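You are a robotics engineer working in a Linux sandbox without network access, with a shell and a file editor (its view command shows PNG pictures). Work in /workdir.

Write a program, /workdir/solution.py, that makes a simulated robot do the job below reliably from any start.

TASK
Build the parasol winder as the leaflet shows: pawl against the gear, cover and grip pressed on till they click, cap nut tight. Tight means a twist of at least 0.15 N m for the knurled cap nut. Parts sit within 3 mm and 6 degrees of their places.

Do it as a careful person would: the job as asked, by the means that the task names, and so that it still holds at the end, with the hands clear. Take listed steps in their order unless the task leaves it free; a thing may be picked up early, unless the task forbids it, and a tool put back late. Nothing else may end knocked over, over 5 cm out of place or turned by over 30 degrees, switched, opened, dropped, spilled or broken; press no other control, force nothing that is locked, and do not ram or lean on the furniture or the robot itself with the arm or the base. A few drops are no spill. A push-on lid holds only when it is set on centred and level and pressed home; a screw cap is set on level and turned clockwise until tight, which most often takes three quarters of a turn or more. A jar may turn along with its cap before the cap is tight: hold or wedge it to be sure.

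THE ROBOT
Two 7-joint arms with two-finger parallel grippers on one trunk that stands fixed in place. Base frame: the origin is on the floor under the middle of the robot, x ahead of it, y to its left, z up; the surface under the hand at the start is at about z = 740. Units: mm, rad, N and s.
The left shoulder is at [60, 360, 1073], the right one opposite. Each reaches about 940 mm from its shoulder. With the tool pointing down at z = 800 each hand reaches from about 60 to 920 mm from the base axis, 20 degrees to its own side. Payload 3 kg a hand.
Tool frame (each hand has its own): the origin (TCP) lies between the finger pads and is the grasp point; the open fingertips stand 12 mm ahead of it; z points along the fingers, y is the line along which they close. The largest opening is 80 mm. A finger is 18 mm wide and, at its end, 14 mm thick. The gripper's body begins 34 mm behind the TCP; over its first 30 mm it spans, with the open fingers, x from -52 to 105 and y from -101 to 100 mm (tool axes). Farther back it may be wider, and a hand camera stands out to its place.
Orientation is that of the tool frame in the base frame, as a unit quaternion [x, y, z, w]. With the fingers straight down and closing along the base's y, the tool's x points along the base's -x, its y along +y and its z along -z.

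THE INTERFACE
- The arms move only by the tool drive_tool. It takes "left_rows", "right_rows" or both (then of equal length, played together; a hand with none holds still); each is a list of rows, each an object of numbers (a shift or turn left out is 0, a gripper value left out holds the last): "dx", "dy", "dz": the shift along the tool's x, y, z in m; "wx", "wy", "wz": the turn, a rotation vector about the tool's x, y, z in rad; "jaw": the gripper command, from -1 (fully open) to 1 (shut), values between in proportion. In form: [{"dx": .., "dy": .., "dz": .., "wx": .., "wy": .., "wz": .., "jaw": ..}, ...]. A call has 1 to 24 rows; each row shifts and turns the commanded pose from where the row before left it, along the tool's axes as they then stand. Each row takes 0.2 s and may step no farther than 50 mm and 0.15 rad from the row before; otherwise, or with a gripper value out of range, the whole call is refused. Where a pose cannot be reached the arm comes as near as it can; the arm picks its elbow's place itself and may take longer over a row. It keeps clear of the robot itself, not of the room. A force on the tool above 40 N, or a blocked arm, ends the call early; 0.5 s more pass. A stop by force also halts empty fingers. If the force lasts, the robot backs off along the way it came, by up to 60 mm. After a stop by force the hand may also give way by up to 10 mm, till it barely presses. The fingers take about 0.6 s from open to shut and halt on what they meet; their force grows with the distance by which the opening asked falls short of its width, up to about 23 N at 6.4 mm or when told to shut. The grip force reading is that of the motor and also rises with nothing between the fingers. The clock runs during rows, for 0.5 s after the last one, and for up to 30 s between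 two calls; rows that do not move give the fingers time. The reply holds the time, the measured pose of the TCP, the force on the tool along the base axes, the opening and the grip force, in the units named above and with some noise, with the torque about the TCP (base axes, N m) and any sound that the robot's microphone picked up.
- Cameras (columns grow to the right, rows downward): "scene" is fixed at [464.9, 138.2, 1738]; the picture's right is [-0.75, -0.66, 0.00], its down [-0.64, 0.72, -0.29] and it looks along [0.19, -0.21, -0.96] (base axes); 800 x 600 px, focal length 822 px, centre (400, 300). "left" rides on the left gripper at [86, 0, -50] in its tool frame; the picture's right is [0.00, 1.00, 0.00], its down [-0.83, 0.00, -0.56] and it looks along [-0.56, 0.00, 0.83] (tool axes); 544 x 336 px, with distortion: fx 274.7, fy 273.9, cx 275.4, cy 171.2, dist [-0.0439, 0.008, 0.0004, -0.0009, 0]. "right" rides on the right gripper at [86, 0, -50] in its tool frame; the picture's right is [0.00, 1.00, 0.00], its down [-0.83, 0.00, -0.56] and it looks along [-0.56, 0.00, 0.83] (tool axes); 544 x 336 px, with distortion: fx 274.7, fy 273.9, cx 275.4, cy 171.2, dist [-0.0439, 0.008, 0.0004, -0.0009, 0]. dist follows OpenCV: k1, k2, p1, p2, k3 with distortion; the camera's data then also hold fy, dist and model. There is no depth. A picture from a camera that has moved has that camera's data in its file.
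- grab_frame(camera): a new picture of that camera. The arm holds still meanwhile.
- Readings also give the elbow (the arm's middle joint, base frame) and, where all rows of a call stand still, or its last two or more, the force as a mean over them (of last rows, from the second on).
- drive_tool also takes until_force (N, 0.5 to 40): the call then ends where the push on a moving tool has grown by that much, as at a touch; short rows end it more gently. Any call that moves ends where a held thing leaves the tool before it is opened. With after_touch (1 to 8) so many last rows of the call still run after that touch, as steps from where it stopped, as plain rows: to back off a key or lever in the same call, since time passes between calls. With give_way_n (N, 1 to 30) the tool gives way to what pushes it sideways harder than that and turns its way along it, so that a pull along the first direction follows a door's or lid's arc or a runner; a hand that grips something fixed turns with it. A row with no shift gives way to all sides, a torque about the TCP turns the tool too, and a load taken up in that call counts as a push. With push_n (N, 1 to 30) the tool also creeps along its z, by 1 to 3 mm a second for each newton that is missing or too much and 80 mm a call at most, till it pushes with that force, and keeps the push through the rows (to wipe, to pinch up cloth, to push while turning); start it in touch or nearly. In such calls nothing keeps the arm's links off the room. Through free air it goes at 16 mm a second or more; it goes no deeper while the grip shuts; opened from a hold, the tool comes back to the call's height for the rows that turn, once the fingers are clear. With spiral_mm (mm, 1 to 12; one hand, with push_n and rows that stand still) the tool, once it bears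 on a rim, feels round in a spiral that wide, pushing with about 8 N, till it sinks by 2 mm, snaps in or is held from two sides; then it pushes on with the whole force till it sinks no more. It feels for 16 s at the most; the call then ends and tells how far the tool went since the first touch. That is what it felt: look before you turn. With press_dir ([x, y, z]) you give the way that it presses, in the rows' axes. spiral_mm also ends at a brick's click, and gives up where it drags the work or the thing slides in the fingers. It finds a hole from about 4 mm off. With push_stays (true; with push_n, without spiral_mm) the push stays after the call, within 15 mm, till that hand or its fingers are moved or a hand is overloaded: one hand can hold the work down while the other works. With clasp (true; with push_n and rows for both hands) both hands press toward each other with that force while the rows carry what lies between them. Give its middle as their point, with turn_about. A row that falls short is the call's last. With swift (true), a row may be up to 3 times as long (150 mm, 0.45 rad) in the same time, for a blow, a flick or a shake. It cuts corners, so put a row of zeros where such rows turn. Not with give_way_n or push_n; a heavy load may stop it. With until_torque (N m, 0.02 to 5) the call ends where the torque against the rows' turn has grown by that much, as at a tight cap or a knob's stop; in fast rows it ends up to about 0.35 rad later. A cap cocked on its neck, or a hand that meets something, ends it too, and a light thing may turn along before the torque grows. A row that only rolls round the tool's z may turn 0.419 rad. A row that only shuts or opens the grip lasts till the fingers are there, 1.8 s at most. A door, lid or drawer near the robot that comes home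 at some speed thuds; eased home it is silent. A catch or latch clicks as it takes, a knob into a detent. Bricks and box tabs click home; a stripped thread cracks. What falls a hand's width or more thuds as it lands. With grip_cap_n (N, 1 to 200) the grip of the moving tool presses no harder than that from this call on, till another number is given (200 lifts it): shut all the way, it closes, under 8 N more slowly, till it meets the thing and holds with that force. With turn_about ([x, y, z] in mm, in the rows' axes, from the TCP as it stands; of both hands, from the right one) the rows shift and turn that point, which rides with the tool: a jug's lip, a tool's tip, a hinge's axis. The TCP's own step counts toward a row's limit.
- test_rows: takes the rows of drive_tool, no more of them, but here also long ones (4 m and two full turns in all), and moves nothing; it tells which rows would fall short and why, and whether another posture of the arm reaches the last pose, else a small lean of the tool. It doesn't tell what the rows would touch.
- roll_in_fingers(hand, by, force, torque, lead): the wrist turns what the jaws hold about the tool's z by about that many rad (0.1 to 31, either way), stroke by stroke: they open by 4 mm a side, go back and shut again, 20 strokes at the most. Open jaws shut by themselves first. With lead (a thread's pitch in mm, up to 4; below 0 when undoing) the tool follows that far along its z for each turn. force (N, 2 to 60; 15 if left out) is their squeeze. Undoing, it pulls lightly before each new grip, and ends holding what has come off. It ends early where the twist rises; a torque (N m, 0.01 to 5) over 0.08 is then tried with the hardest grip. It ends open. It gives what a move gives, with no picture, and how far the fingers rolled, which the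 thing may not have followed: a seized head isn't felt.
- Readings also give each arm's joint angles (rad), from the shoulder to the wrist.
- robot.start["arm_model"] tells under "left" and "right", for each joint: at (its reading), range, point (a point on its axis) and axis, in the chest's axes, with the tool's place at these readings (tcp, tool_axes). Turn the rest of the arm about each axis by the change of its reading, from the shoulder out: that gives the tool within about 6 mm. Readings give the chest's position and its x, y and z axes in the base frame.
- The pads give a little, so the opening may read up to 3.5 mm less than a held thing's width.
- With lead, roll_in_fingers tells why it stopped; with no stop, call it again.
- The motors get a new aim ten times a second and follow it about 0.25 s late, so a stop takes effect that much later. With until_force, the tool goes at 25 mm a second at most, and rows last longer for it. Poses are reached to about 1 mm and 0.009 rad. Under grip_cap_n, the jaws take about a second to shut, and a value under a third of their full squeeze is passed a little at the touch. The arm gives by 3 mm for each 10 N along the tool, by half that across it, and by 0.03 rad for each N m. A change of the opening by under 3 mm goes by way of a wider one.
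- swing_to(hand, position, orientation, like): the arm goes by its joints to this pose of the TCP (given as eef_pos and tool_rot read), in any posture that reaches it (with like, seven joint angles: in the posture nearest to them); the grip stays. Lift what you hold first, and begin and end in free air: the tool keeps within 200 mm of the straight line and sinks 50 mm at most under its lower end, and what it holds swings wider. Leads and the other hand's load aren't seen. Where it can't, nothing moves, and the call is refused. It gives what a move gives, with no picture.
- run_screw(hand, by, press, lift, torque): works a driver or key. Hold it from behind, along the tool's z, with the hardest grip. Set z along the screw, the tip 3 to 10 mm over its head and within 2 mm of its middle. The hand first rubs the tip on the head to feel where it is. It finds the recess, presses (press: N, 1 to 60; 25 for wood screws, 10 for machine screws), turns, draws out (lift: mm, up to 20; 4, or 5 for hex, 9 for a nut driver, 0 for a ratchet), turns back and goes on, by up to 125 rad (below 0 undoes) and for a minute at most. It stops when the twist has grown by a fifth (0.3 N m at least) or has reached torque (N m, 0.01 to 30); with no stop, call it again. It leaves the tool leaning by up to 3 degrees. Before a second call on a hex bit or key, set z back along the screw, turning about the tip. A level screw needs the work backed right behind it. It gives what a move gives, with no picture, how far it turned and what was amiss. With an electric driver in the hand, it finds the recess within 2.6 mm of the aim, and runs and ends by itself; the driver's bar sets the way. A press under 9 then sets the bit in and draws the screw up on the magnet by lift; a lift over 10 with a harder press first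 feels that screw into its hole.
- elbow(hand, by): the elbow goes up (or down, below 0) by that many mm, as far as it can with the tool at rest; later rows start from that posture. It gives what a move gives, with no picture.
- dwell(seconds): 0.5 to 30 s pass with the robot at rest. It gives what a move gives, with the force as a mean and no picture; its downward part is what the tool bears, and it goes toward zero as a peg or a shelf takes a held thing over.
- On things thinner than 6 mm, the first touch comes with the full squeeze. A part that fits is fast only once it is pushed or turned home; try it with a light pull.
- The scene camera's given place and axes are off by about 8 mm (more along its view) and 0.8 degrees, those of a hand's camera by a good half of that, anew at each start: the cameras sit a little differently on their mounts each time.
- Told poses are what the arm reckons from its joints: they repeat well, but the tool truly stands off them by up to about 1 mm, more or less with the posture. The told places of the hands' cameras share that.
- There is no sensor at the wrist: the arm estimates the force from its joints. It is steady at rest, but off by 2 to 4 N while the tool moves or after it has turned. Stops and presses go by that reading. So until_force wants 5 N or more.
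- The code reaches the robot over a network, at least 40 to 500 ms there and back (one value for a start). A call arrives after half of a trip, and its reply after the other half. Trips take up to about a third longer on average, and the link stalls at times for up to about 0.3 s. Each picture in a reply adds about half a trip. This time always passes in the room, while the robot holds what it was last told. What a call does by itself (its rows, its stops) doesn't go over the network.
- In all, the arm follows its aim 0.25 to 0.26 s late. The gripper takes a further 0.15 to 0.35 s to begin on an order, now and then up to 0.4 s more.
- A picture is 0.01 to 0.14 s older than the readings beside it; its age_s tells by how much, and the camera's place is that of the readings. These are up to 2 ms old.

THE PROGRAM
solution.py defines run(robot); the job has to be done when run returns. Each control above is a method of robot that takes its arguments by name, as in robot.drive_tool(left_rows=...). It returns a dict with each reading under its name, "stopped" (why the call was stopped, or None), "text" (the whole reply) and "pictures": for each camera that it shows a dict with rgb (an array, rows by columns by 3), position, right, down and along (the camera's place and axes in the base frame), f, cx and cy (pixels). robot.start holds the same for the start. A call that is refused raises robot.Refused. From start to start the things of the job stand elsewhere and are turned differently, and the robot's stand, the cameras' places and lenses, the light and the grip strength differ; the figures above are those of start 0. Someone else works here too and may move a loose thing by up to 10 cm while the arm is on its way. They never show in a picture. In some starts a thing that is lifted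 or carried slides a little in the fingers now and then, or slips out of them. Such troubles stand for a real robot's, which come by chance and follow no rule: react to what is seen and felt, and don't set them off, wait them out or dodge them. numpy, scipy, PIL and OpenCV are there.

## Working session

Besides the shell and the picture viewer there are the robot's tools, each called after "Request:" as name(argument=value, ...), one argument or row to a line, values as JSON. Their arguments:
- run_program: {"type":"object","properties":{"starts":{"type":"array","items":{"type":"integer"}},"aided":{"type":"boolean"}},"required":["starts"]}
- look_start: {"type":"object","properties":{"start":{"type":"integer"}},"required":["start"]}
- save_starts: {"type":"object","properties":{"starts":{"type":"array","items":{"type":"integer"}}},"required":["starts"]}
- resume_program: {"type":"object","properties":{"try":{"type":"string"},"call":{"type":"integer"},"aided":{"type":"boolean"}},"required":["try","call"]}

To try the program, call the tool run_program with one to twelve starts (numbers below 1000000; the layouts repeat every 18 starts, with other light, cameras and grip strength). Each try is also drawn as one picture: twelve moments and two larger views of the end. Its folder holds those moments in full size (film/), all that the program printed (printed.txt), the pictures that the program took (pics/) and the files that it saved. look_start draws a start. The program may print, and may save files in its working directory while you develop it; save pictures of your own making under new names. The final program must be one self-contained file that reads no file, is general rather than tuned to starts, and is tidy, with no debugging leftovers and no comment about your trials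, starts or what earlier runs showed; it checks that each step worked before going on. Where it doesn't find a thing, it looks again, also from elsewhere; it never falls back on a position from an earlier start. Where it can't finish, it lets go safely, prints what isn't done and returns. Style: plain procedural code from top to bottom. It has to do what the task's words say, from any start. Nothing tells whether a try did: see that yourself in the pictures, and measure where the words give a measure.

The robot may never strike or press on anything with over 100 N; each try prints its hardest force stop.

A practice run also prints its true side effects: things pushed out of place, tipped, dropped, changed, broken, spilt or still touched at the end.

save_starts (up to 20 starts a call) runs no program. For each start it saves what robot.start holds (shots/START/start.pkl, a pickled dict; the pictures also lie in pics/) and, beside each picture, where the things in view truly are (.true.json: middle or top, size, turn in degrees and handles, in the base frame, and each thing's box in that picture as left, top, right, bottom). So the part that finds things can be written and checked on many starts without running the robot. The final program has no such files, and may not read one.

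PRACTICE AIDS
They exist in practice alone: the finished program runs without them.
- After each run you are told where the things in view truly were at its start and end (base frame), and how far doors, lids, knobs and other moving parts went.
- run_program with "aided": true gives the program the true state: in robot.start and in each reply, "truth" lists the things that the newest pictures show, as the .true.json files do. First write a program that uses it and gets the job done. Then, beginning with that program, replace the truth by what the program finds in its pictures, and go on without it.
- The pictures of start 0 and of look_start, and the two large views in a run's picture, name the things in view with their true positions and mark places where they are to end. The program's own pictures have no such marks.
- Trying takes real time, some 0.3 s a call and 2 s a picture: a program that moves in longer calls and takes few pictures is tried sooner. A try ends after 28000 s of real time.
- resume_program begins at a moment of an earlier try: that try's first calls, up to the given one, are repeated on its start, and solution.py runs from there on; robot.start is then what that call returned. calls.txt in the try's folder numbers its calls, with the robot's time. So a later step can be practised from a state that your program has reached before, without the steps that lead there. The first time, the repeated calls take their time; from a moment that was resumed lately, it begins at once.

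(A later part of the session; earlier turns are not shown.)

View /tmp/m0.png

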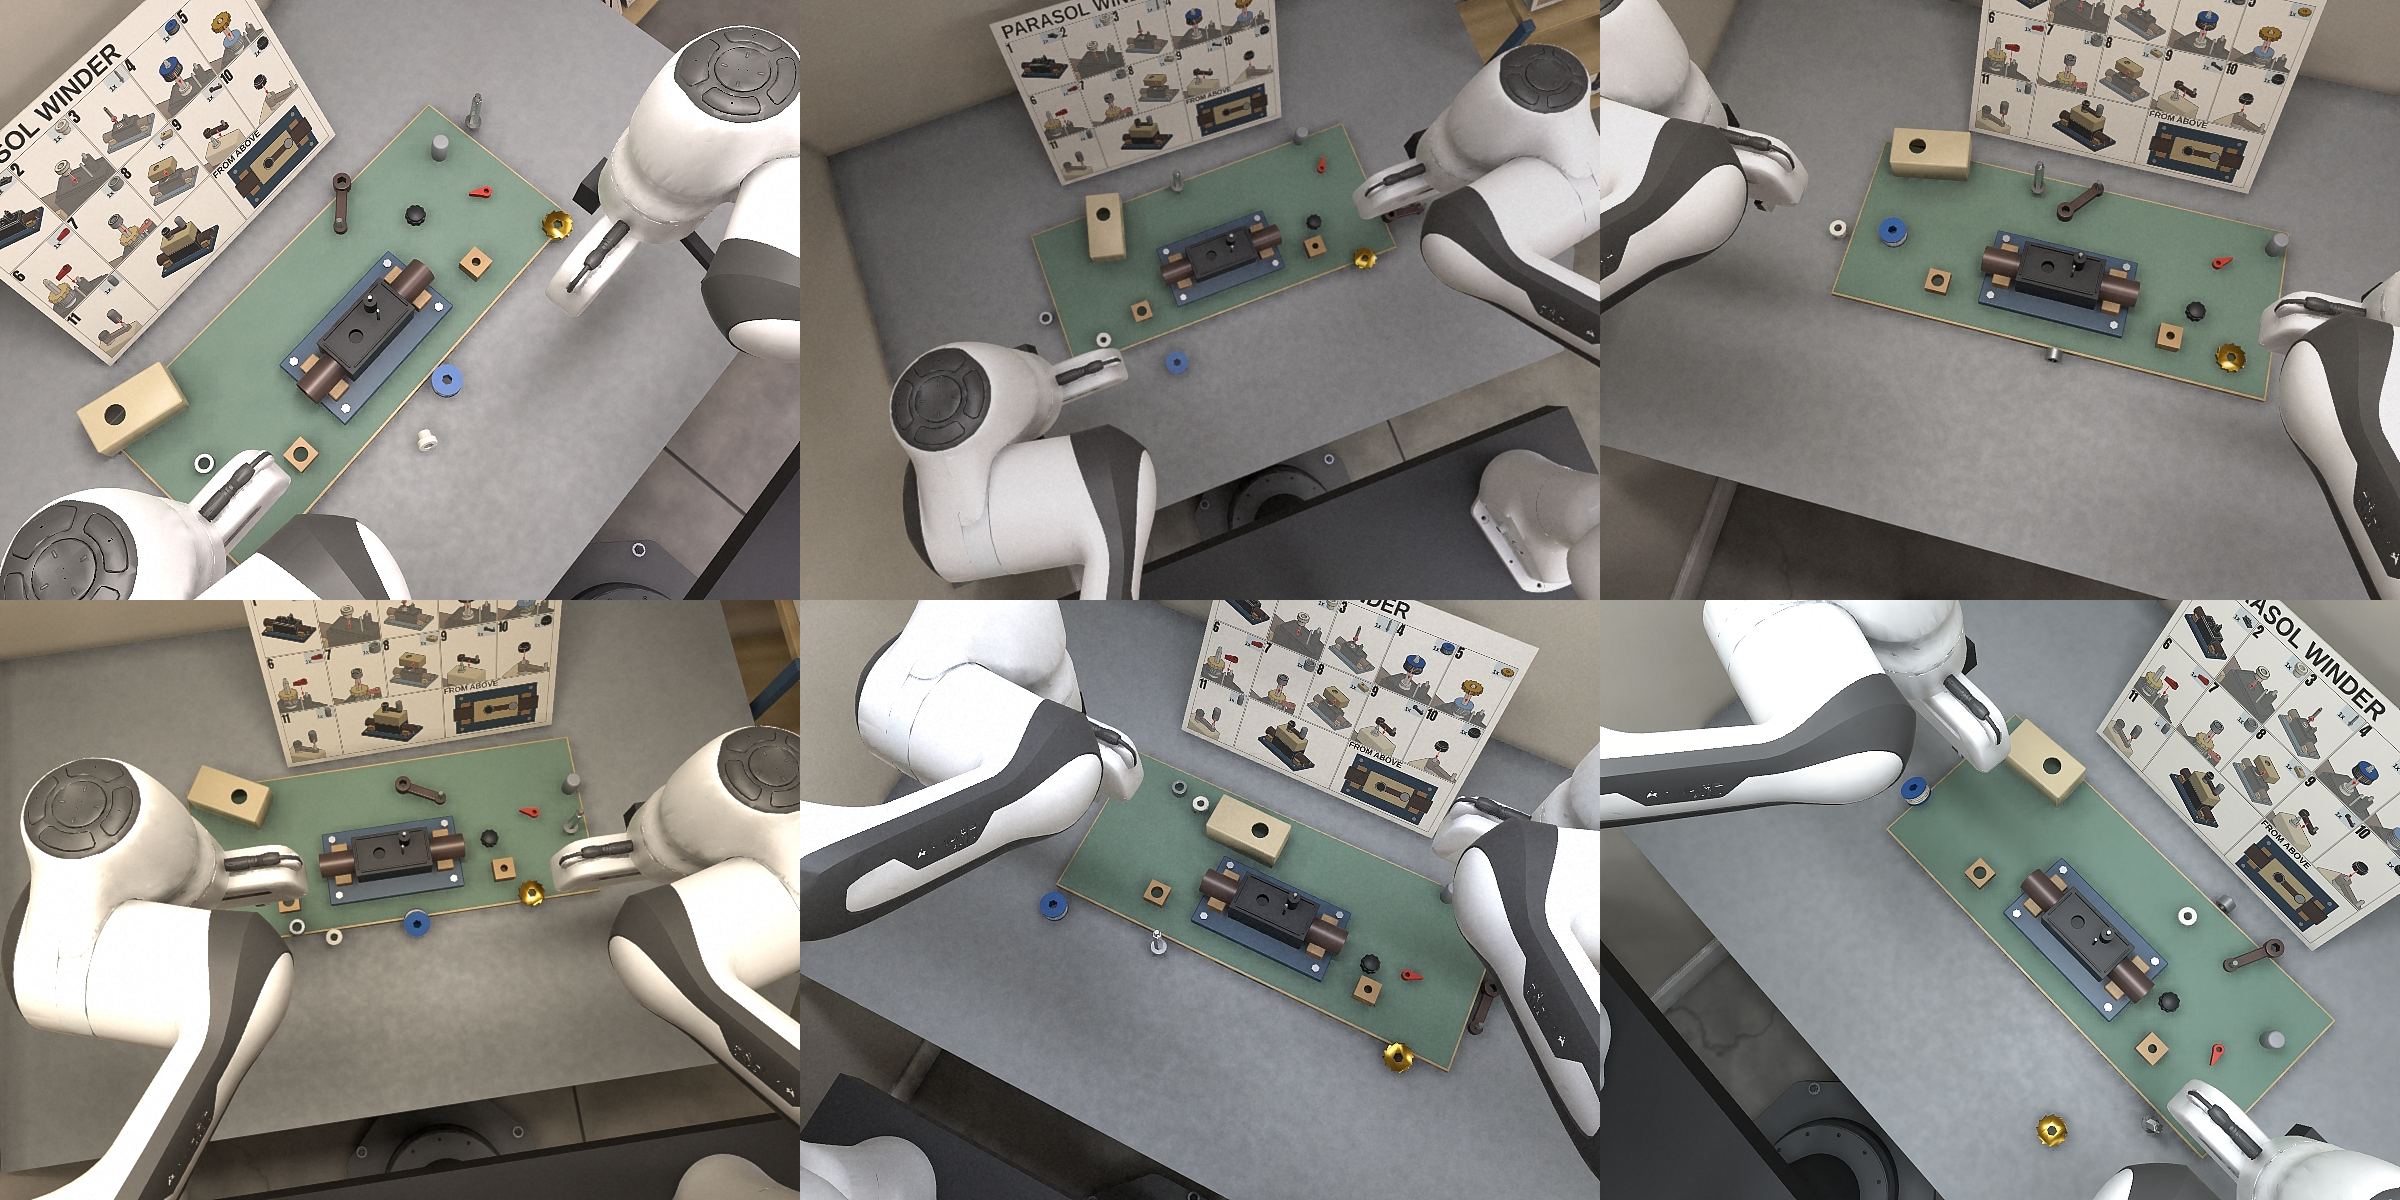

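```bash
mkdir -p /workdir/dev; cd /workdir; cat > dev/base0.py <<'E'
import numpy as np, cv2, pickle, os, time
from scipy.spatial.transform import Rotation as Rot
S = {}
def pose(h):
    r = S['r']
    return np.array(r[h+'_eef_pos'], float), Rot.from_quat(r[h+'_tool_rot']).as_matrix()
def Rz(a): return Rot.from_rotvec([0,0,a]).as_matrix()
def Ry(a): return Rot.from_rotvec([0,a,0]).as_matrix()
def Rx(a): return Rot.from_rotvec([a,0,0]).as_matrix()
DOWN = np.diag([-1.,1,-1])
def drive(h, rows, **k):
    S['r'] = S['robot'].drive_tool(**{h+'_rows': rows}, **k)
    return S['r']
def rows_to(p0,R0,p1,R1,step=45.,turn=0.14,jaw=None):
    w = Rot.from_matrix(R0.T@R1).as_rotvec()
    n = max(1,int(np.ceil(np.linalg.norm(p1-p0)/step)),int(np.ceil(np.linalg.norm(w)/turn)))
    rows=[]
    for i in range(n):
        R = R0@Rot.from_rotvec(w*i/n).as_matrix()
        d = R.T@(p1-p0)/n/1000
        row=dict(dx=d[0],dy=d[1],dz=d[2],wx=w[0]/n,wy=w[1]/n,wz=w[2]/n)
        row={k:float(v) for k,v in row.items()}
        if jaw is not None: row['jaw']=float(jaw)
        rows.append(row)
    return rows
def move(h,p,R=None,step=45.,turn=0.14,jaw=None,**k):
    p0,R0=pose(h)
    rows=rows_to(p0,R0,np.array(p,float),R0 if R is None else R,step,turn,jaw)
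    for i in range(0,len(rows),24):
        r=drive(h,rows[i:i+24],**k)
        if r['stopped']: break
    return r
def jawv(w): return 1-2*w/80.
CAM=np.array([86.,0,-50]); ALONG=np.array([-0.5613,0,0.8277])
def view(h,target,dist,R):
    return np.array(target)-R@(CAM+ALONG*dist)
SHOTS=[]
def snap(c,tag=''):
    r=S['robot'].grab_frame(camera=c)
    p=r['pictures'][c]; p=dict(p); p['tag']=tag; p['cam']=c; p['truth']=r.get('truth')
    p['read']={k:v for k,v in r.items() if k not in('pictures','truth')}
    SHOTS.append(p)
    return p
def save():
    pickle.dump(SHOTS,open('shots.pkl','wb'))
E
cat > dev/e1.py <<'E'
def run(robot):
    S['robot']=robot; S['r']=robot.start
    print(os.getcwd(), os.listdir('.'), os.cpu_count())
    print([t['name'] for t in robot.start['truth']])
    h='right'
    t0=time.time()
    R=Ry(-0.5)@DOWN
    r=move(h,[720,-60,950],R)
    print(r['text'], r.keys(), r['pictures'].keys(), time.time()-t0)
    p=snap(h,'leaf'); print(p['read']['text'], time.time()-t0)
    L=[t for t in p['truth'] if 'leaflet' in t['name']]; print(L)
    c=np.array(L[0]['centre']); yaw=np.radians(L[0]['yaw']+90)
    save()
    for up in (75,0,-60):
        for side in (-130,0,130):
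            tgt=c+Rz(yaw)@(np.array([-25,side,0])+up*np.array([0.45,0,0.89]))
            RR=Rz(yaw)@R
            r=move(h,view(h,tgt,165,RR),RR); print(r['stopped'],pose(h)[0],view(h,tgt,165,RR))
            snap(h,'leaf')
    save()
E
cat dev/base0.py dev/e1.py > solution.py
```

```text
(no output)
```

Request:
run_program(
  starts=[10],
  aided=true,
)

```text
start 10: the program ran to its end; ended at 18 s after 20 calls; force stops 0; side effects: none; picture: runs/002_start10/film.png
truly, at the start (base frame, mm): small white bush middle [521.0, 15.0, 760.0], turned 111.0 degrees; winder spindle middle [513.0, 84.0, 782.0], turned 19.0 degrees; cord spool middle [524.0, 197.0, 760.0], turned -129.0 degrees; brass ratchet gear middle [434.0, -219.0, 744.0], turned -142.0 degrees; spacer sleeve middle [616.0, 220.0, 758.0], turned -94.0 degrees; crank arm middle [628.0, -299.0, 762.0], turned 94.0 degrees; red pawl middle [575.0, -230.0, 755.0], turned 148.0 degrees; beige winder cover middle [720.0, 210.0, 772.0], turned -90.0 degrees; knurled cap nut middle [583.0, -182.0, 759.0], turned -64.0 degrees; grey crank grip middle [728.0, -254.0, 770.0], turned -99.0 degrees; winder housing middle [610.0, 20.0, 798.0], turned -90.0 degrees; winder job board middle [645.0, 20.0, 755.0], turned -90.0 degrees; winder leaflet middle [905.0, -39.0, 873.0], turned -91.0 degrees
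truly, at the end (base frame, mm): small white bush middle [521.0, 15.0, 760.0], turned 111.0 degrees; winder spindle middle [513.0, 84.0, 782.0], turned 19.0 degrees; cord spool middle [524.0, 197.0, 760.0], turned -129.0 degrees; spacer sleeve middle [616.0, 220.0, 758.0], turned -94.0 degrees; crank arm middle [628.0, -299.0, 762.0], turned 94.0 degrees; beige winder cover middle [720.0, 210.0, 772.0], turned -90.0 degrees; grey crank grip middle [728.0, -254.0, 770.0], turned -99.0 degrees; winder leaflet middle [905.0, -39.0, 873.0], turned -91.0 degrees; winder job board middle [645.0, 20.0, 755.0], turned -90.0 degrees; winder housing middle [610.0, 20.0, 798.0], turned -90.0 degrees
/workdir/runs/002_start10 ['.link', 'solution.py', 'printed.txt', 'pics'] 2
['small white bush', 'winder spindle', 'cord spool', 'brass ratchet gear', 'spacer sleeve', 'crank arm', 'red pawl', 'beige winder cover', 'knurled cap nut', 'grey crank grip', 'winder housing', 'winder job board', 'winder leaflet']
time_s: 1.8
left_eef_pos: [467.2, 259.9, 1025.7]
left_tool_rot: [0.0, 1.0, 0.0, 0.001]
left_ft_force: [-1.3, -0.7, 0.7]
left_moment: [-0.03, -0.2, -0.08]
left_gripper_width: 79.9
left_grasp_force: 0.1
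left_joint angles: [0.11, -0.333, 0.129, 2.55, 0.052, 0.922, 0.201]
left_elbow: [33.0, 351.9, 1398.1]
right_eef_pos: [720.2, -59.9, 950.5]
right_tool_rot: [0.002, 0.969, -0.001, 0.246]
right_ft_force: [-0.6, -1.5, -0.3]
right_moment: [-0.03, -0.12, -0.13]
right_gripper_width: 79.9
right_grasp_force: 0.1
right_joint angles: [0.443, 0.51, -0.017, 1.819, -0.513, 0.403, 0.867]
right_elbow: [265.1, -263.9, 1308.9]
right joints allow a turn about the tool's z of: [2.094, -4.887]
chest position: [-0.0, 0.0, 1072.7]
chest axes: [[1.0, 0.0001, 0.0001], [-0.0001, 1.0, 0.0002], [-0.0001, -0.0002, 1.0]] dict_keys(['stopped', 'text', 'time_s', 'left_eef_pos', 'left_tool_rot', 'left_ft_force', 'left_moment', 'left_gripper_width', 'left_grasp_force', 'left_joint angles', 'left_elbow', 'right_eef_pos', 'right_tool_rot', 'right_ft_force', 'right_moment', 'right_gripper_width', 'right_grasp_force', 'right_joint angles', 'right_elbow', "right joints allow a turn about the tool's z of", 'chest position', 'chest axes', 'truth', 'pictures']) dict_keys([]) 0.6863713264465332
taken 1.1526293754577637
[{'name': 'winder leaflet', 'centre': [905.0, -39.0, 873.0], 'size': [420.0, 193.0, 265.0], 'yaw': -91.0, 'tilt': 0, 'foot_top_z': [740.0, 1005.0]}]
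None [ 864.1 -168.8 1012.5] [ 864.17818142 -168.30725515 1012.55160095]
None [ 866.1  -37.7 1012. ] [ 866.44699426  -38.32705478 1012.55160095]
None [8.6610e+02 2.0000e-01 1.0119e+03] [ 868.7158071    91.65314559 1012.55160095]
None [ 830.7 -168.2  944.9] [ 830.43332171 -167.71823643  945.80160095]
None [832.8 -38.1 946.5] [832.70213455 -37.73803606 945.80160095]
None [834.1  66.2 945.3] [834.97094738  92.24216431 945.80160095]
None [ 802.7 -166.   891.6] [ 803.43743394 -167.24702146  892.40160095]
None [806.2 -38.8 891.3] [805.70624678 -37.26682109 892.40160095]
None [806.9  93.  892.9] [807.97505961  92.71337928 892.40160095]
```

```bash
cd /workdir; ls runs/002_start10 runs/002_start10/*/; cat runs/002_start10/calls.txt | head -5; cat > /tmp/a.py <<'E'
import pickle,numpy as np,cv2
from PIL import Image
sh=pickle.load(open('runs/002_start10/shots.pkl','rb'))
print(sh[1]['read'])
im=Image.new('RGB',(544*3,336*3))
for i,p in enumerate(sh[1:]):
    im.paste(Image.fromarray(p['rgb'][::-1,::-1]),((2-i%3)*544,i//3*336))
im=im.resize((int(im.width*1.3),int(im.height*1.3)),Image.LANCZOS)
im.save('/tmp/m.png')
E
python3 /tmp/a.py
```

```text
runs/002_start10:
calls.txt
film
film.png
pics
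printed.txt
shots.pkl
solution.py

runs/002_start10/film/:
00_0s.png
01_0s.png
02_5s.png
03_5s.png
04_5s.png
05_12s.png
06_12s.png
07_17s.png
08_17s.png
09_17s.png
10_18s.png
11_18s.png

runs/002_start10/pics/:
000_left.json
000_left.png
000_right.json
000_right.png
000_scene.json
000_scene.png
002_right.json
002_right.png
004_right.json
004_right.png
007_right.json
007_right.png
009_right.json
009_right.png
011_right.json
011_right.png
014_right.json
014_right.png
016_right.json
016_right.png
018_right.json
018_right.png
021_right.json
021_right.png
023_right.json
023_right.png
1 1.8 s drive_tool
2 1.9 s grab_frame
3 3.7 s drive_tool
4 3.8 s grab_frame
5 5.0 s drive_tool
{'stopped': None, 'text': 'taken', 'taken': ''}
```

View /tmp/m.png

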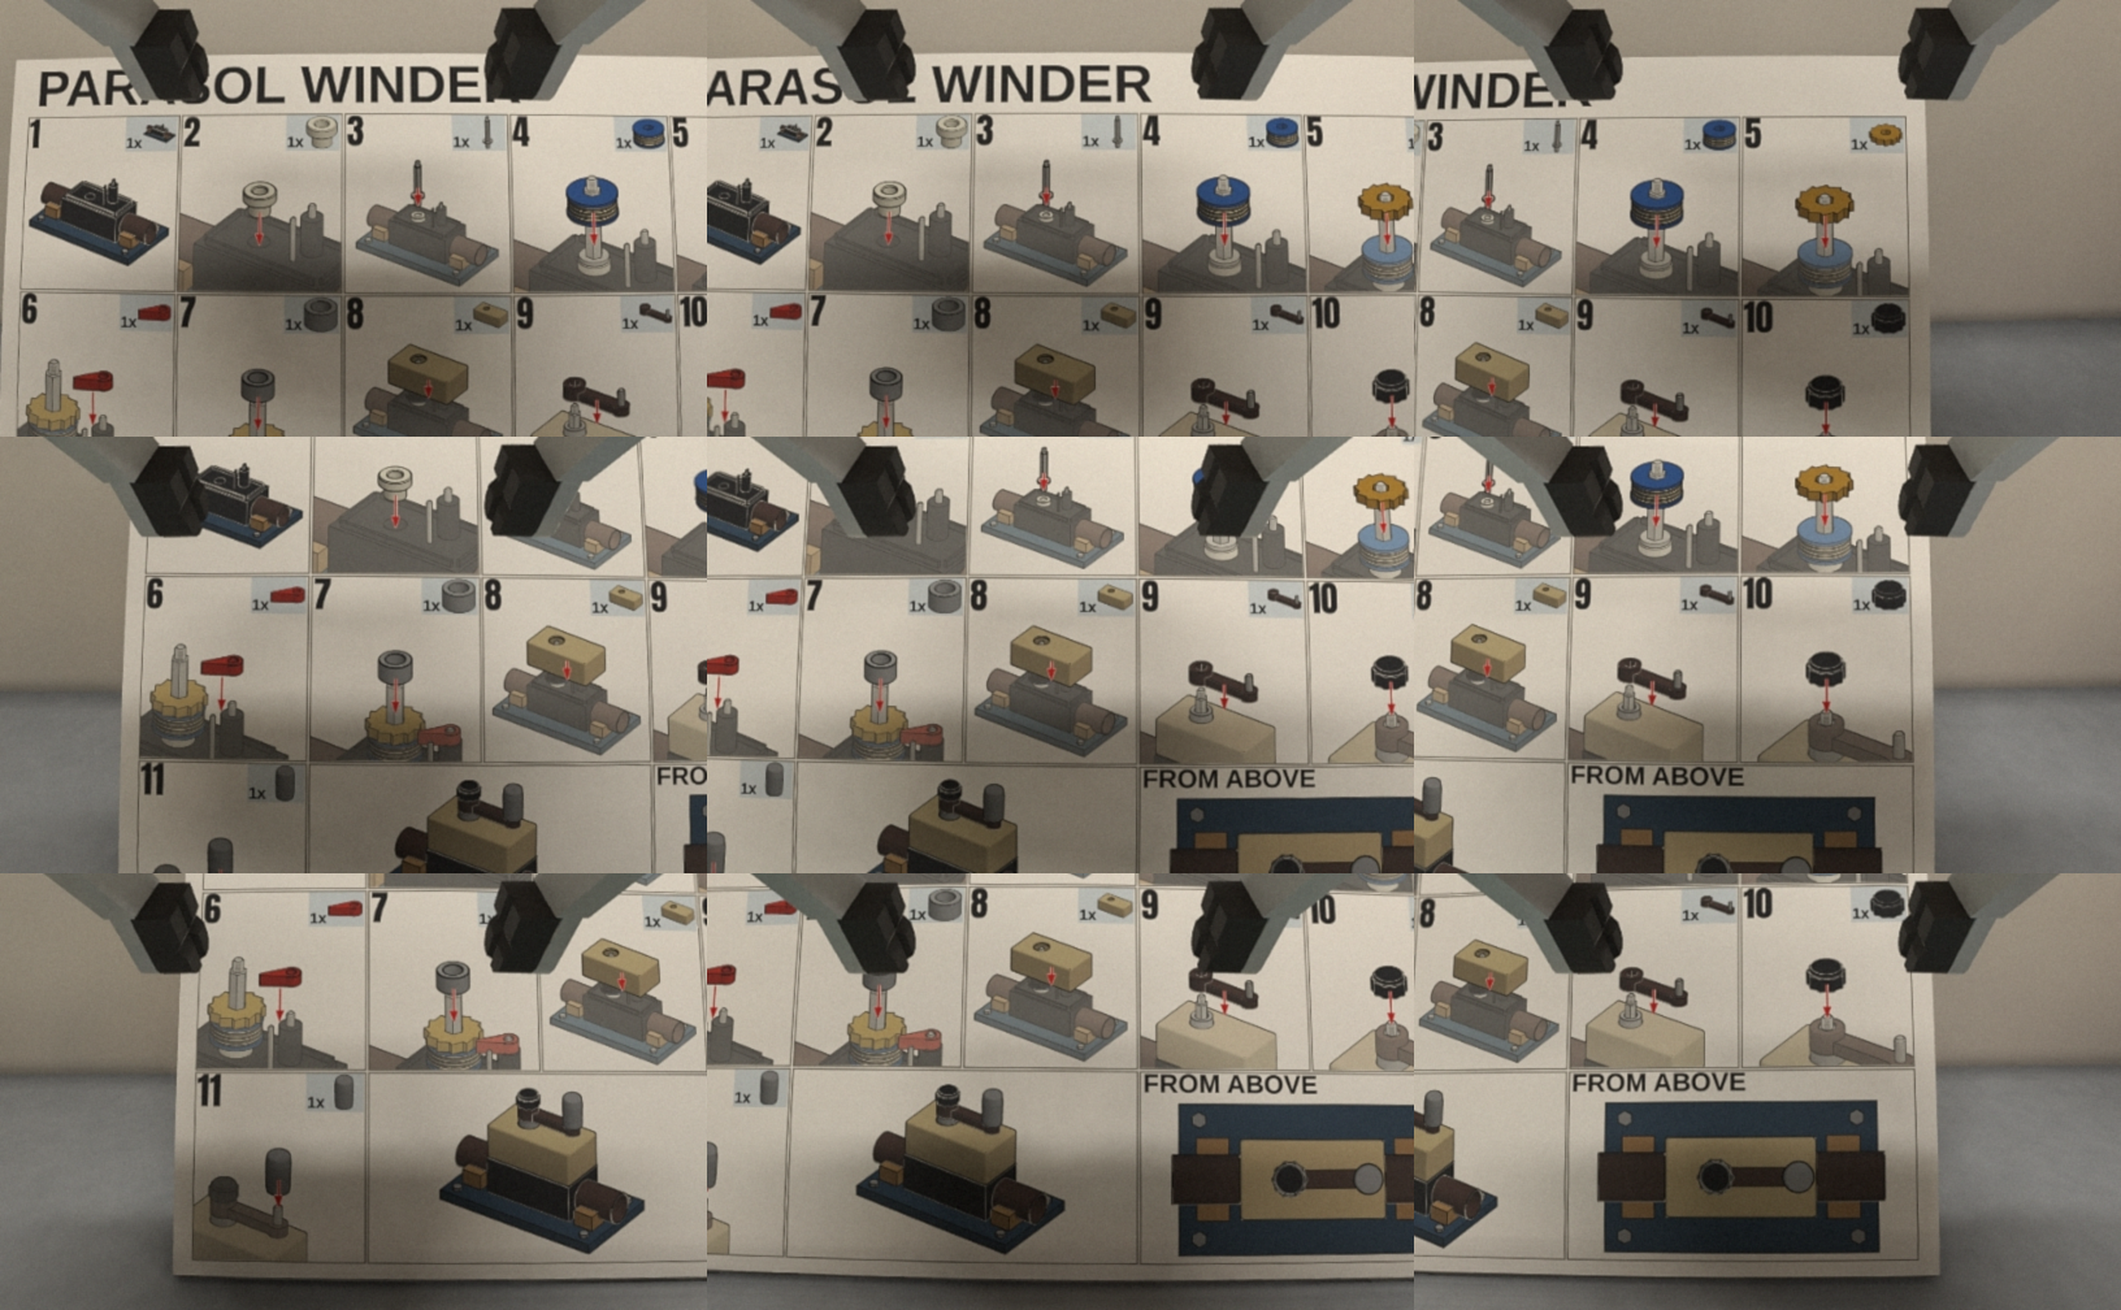

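View /workdir/runs/002_start10/film.png

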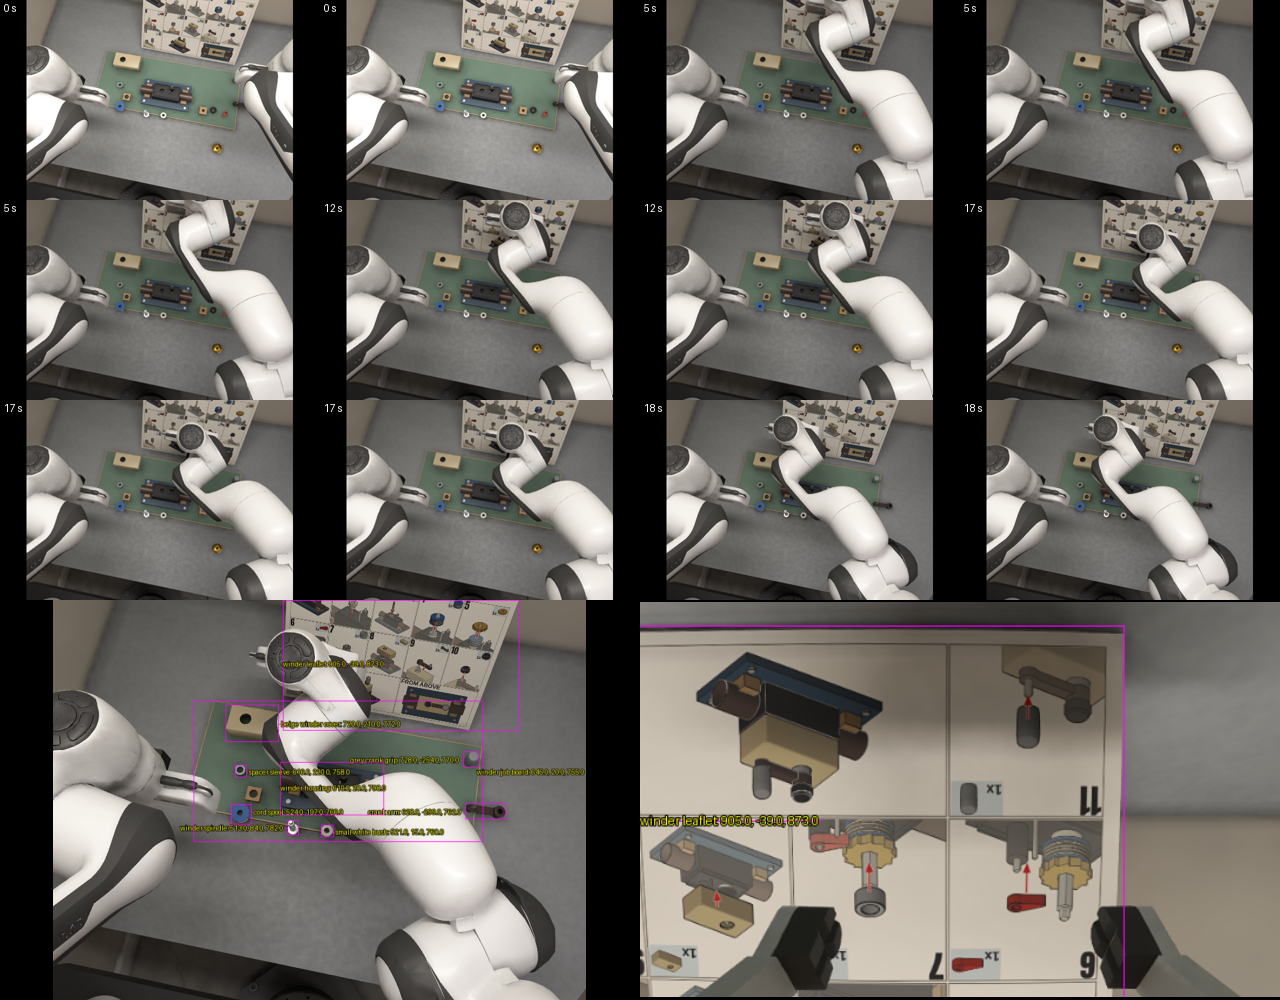

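```bash
cd /workdir; cat > dev/e2.py <<'E'
def run(robot):
    S['robot']=robot; S['r']=robot.start
    T={t['name']:t for t in robot.start['truth']}
    move('left',[400,420,1050],DOWN)
    h='right'
    def orbit(c,top,name,yaws=(0,0.9,1.8,-0.9),dist=122):
        for y in yaws:
            R=Rz(y)@DOWN
            p=view(h,c,dist,R)
            p[2]=max(p[2],top+16)
            move(h,[*pose(h)[0][:2],900]); move(h,[*p[:2],900],R); r=move(h,p,R)
            q=snap(h,name); q['pose']=pose(h)
        R=Ry(0.55)@DOWN
        p=view(h,c,125,R); p[2]=max(p[2],870 if name!='winder housing' else 900)
        move(h,[*pose(h)[0][:2],900]); move(h,[*p[:2],900],R); r=move(h,p,R)
        q=snap(h,name); q['pose']=pose(h)
    for n,t in T.items():
        if n in('winder job board','winder leaflet'): continue
        c=np.array(t['centre'])
        if n=='winder housing':
            orbit([c[0],c[1],825],846,n,yaws=(0,0.8,1.57,2.4,3.14,-0.8,-1.4),dist=135)
        else: orbit(c,t['foot_top_z'][1]+8,n)
    save()
E
cat dev/base0.py dev/e2.py > solution.py
```

```text
(no output)
```

Request:
run_program(
  starts=[12],
  aided=true,
)

```text
start 12: the program ran to its end; ended at 286 s after 233 calls; force stops 0; side effects: none; picture: runs/003_start12/film.png
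truly, at the start (base frame, mm): small white bush middle [478.0, 60.0, 749.0], turned -148.0 degrees; winder spindle middle [479.0, -152.0, 782.0], turned -176.0 degrees; cord spool middle [476.0, -43.0, 749.0], turned 9.0 degrees; brass ratchet gear middle [538.0, -240.0, 755.0], turned -110.0 degrees; spacer sleeve middle [526.0, 145.0, 758.0], turned -180.0 degrees; crank arm middle [739.0, 20.0, 765.0], turned -104.0 degrees; red pawl middle [607.0, -262.0, 755.0], turned -168.0 degrees; beige winder cover middle [718.0, 232.0, 772.0], turned 88.0 degrees; knurled cap nut middle [700.0, -105.0, 759.0], turned 87.0 degrees; grey crank grip middle [720.0, -275.0, 770.0], turned 90.0 degrees; winder housing middle [610.0, -30.0, 798.0], turned -90.0 degrees; winder job board middle [645.0, -30.0, 755.0], turned -90.0 degrees
truly, at the end (base frame, mm): small white bush middle [478.0, 60.0, 749.0], turned -148.0 degrees; winder spindle middle [479.0, -152.0, 782.0], turned -176.0 degrees; cord spool middle [476.0, -43.0, 749.0], turned 9.0 degrees; brass ratchet gear middle [538.0, -240.0, 755.0], turned -110.0 degrees; spacer sleeve middle [526.0, 145.0, 758.0], turned -180.0 degrees; crank arm middle [739.0, 20.0, 765.0], turned -104.0 degrees; red pawl middle [607.0, -262.0, 755.0], turned -168.0 degrees; beige winder cover middle [718.0, 232.0, 772.0], turned 88.0 degrees; knurled cap nut middle [700.0, -105.0, 759.0], turned 87.0 degrees; grey crank grip middle [720.0, -275.0, 770.0], turned 90.0 degrees; winder housing middle [610.0, -30.0, 798.0], turned -90.0 degrees; winder job board middle [645.0, -30.0, 755.0], turned -90.0 degrees; winder leaflet middle [888.0, -32.0, 873.0], turned -91.0 degrees
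```

```bash
cd /workdir; cat > /tmp/a.py <<'E'
import pickle,numpy as np,cv2
from PIL import Image
sh=pickle.load(open('runs/003_start12/shots.pkl','rb'))
names=list(dict.fromkeys(p['tag'] for p in sh))
def sheet(ns,half,out,S=380):
    im=Image.new('RGB',(S*5,S*len(ns)))
    for j,n in enumerate(ns):
        for i,p in enumerate([p for p in sh if p['tag']==n]):
            a=p['rgb'][max(0,171-half[j]):171+half[j],275-half[j]:275+half[j]][::-1,::-1]
            im.paste(Image.fromarray(a).resize((S,S),Image.BICUBIC),(i*S,j*S))
    im.save(out)
sheet(['small white bush','cord spool','brass ratchet gear','spacer sleeve','red pawl'],[45,60,60,45,45],'/tmp/m.png',330)
sheet(['winder spindle','crank arm','beige winder cover','knurled cap nut','grey crank grip'],[90,110,160,45,60],'/tmp/m1.png',330)
im=Image.new('RGB',(500*4,500*2))
for i,p in enumerate([p for p in sh if p['tag']=='winder housing']):
    a=(255*(p['rgb']/255.)**0.7).astype(np.uint8)
    im.paste(Image.fromarray(a[:,107:443][::-1,::-1]).resize((500,500),Image.BICUBIC),(i%4*500,i//4*500))
im.save('/tmp/m2.png')
E
python3 /tmp/a.py
```

```text
(no output)
```

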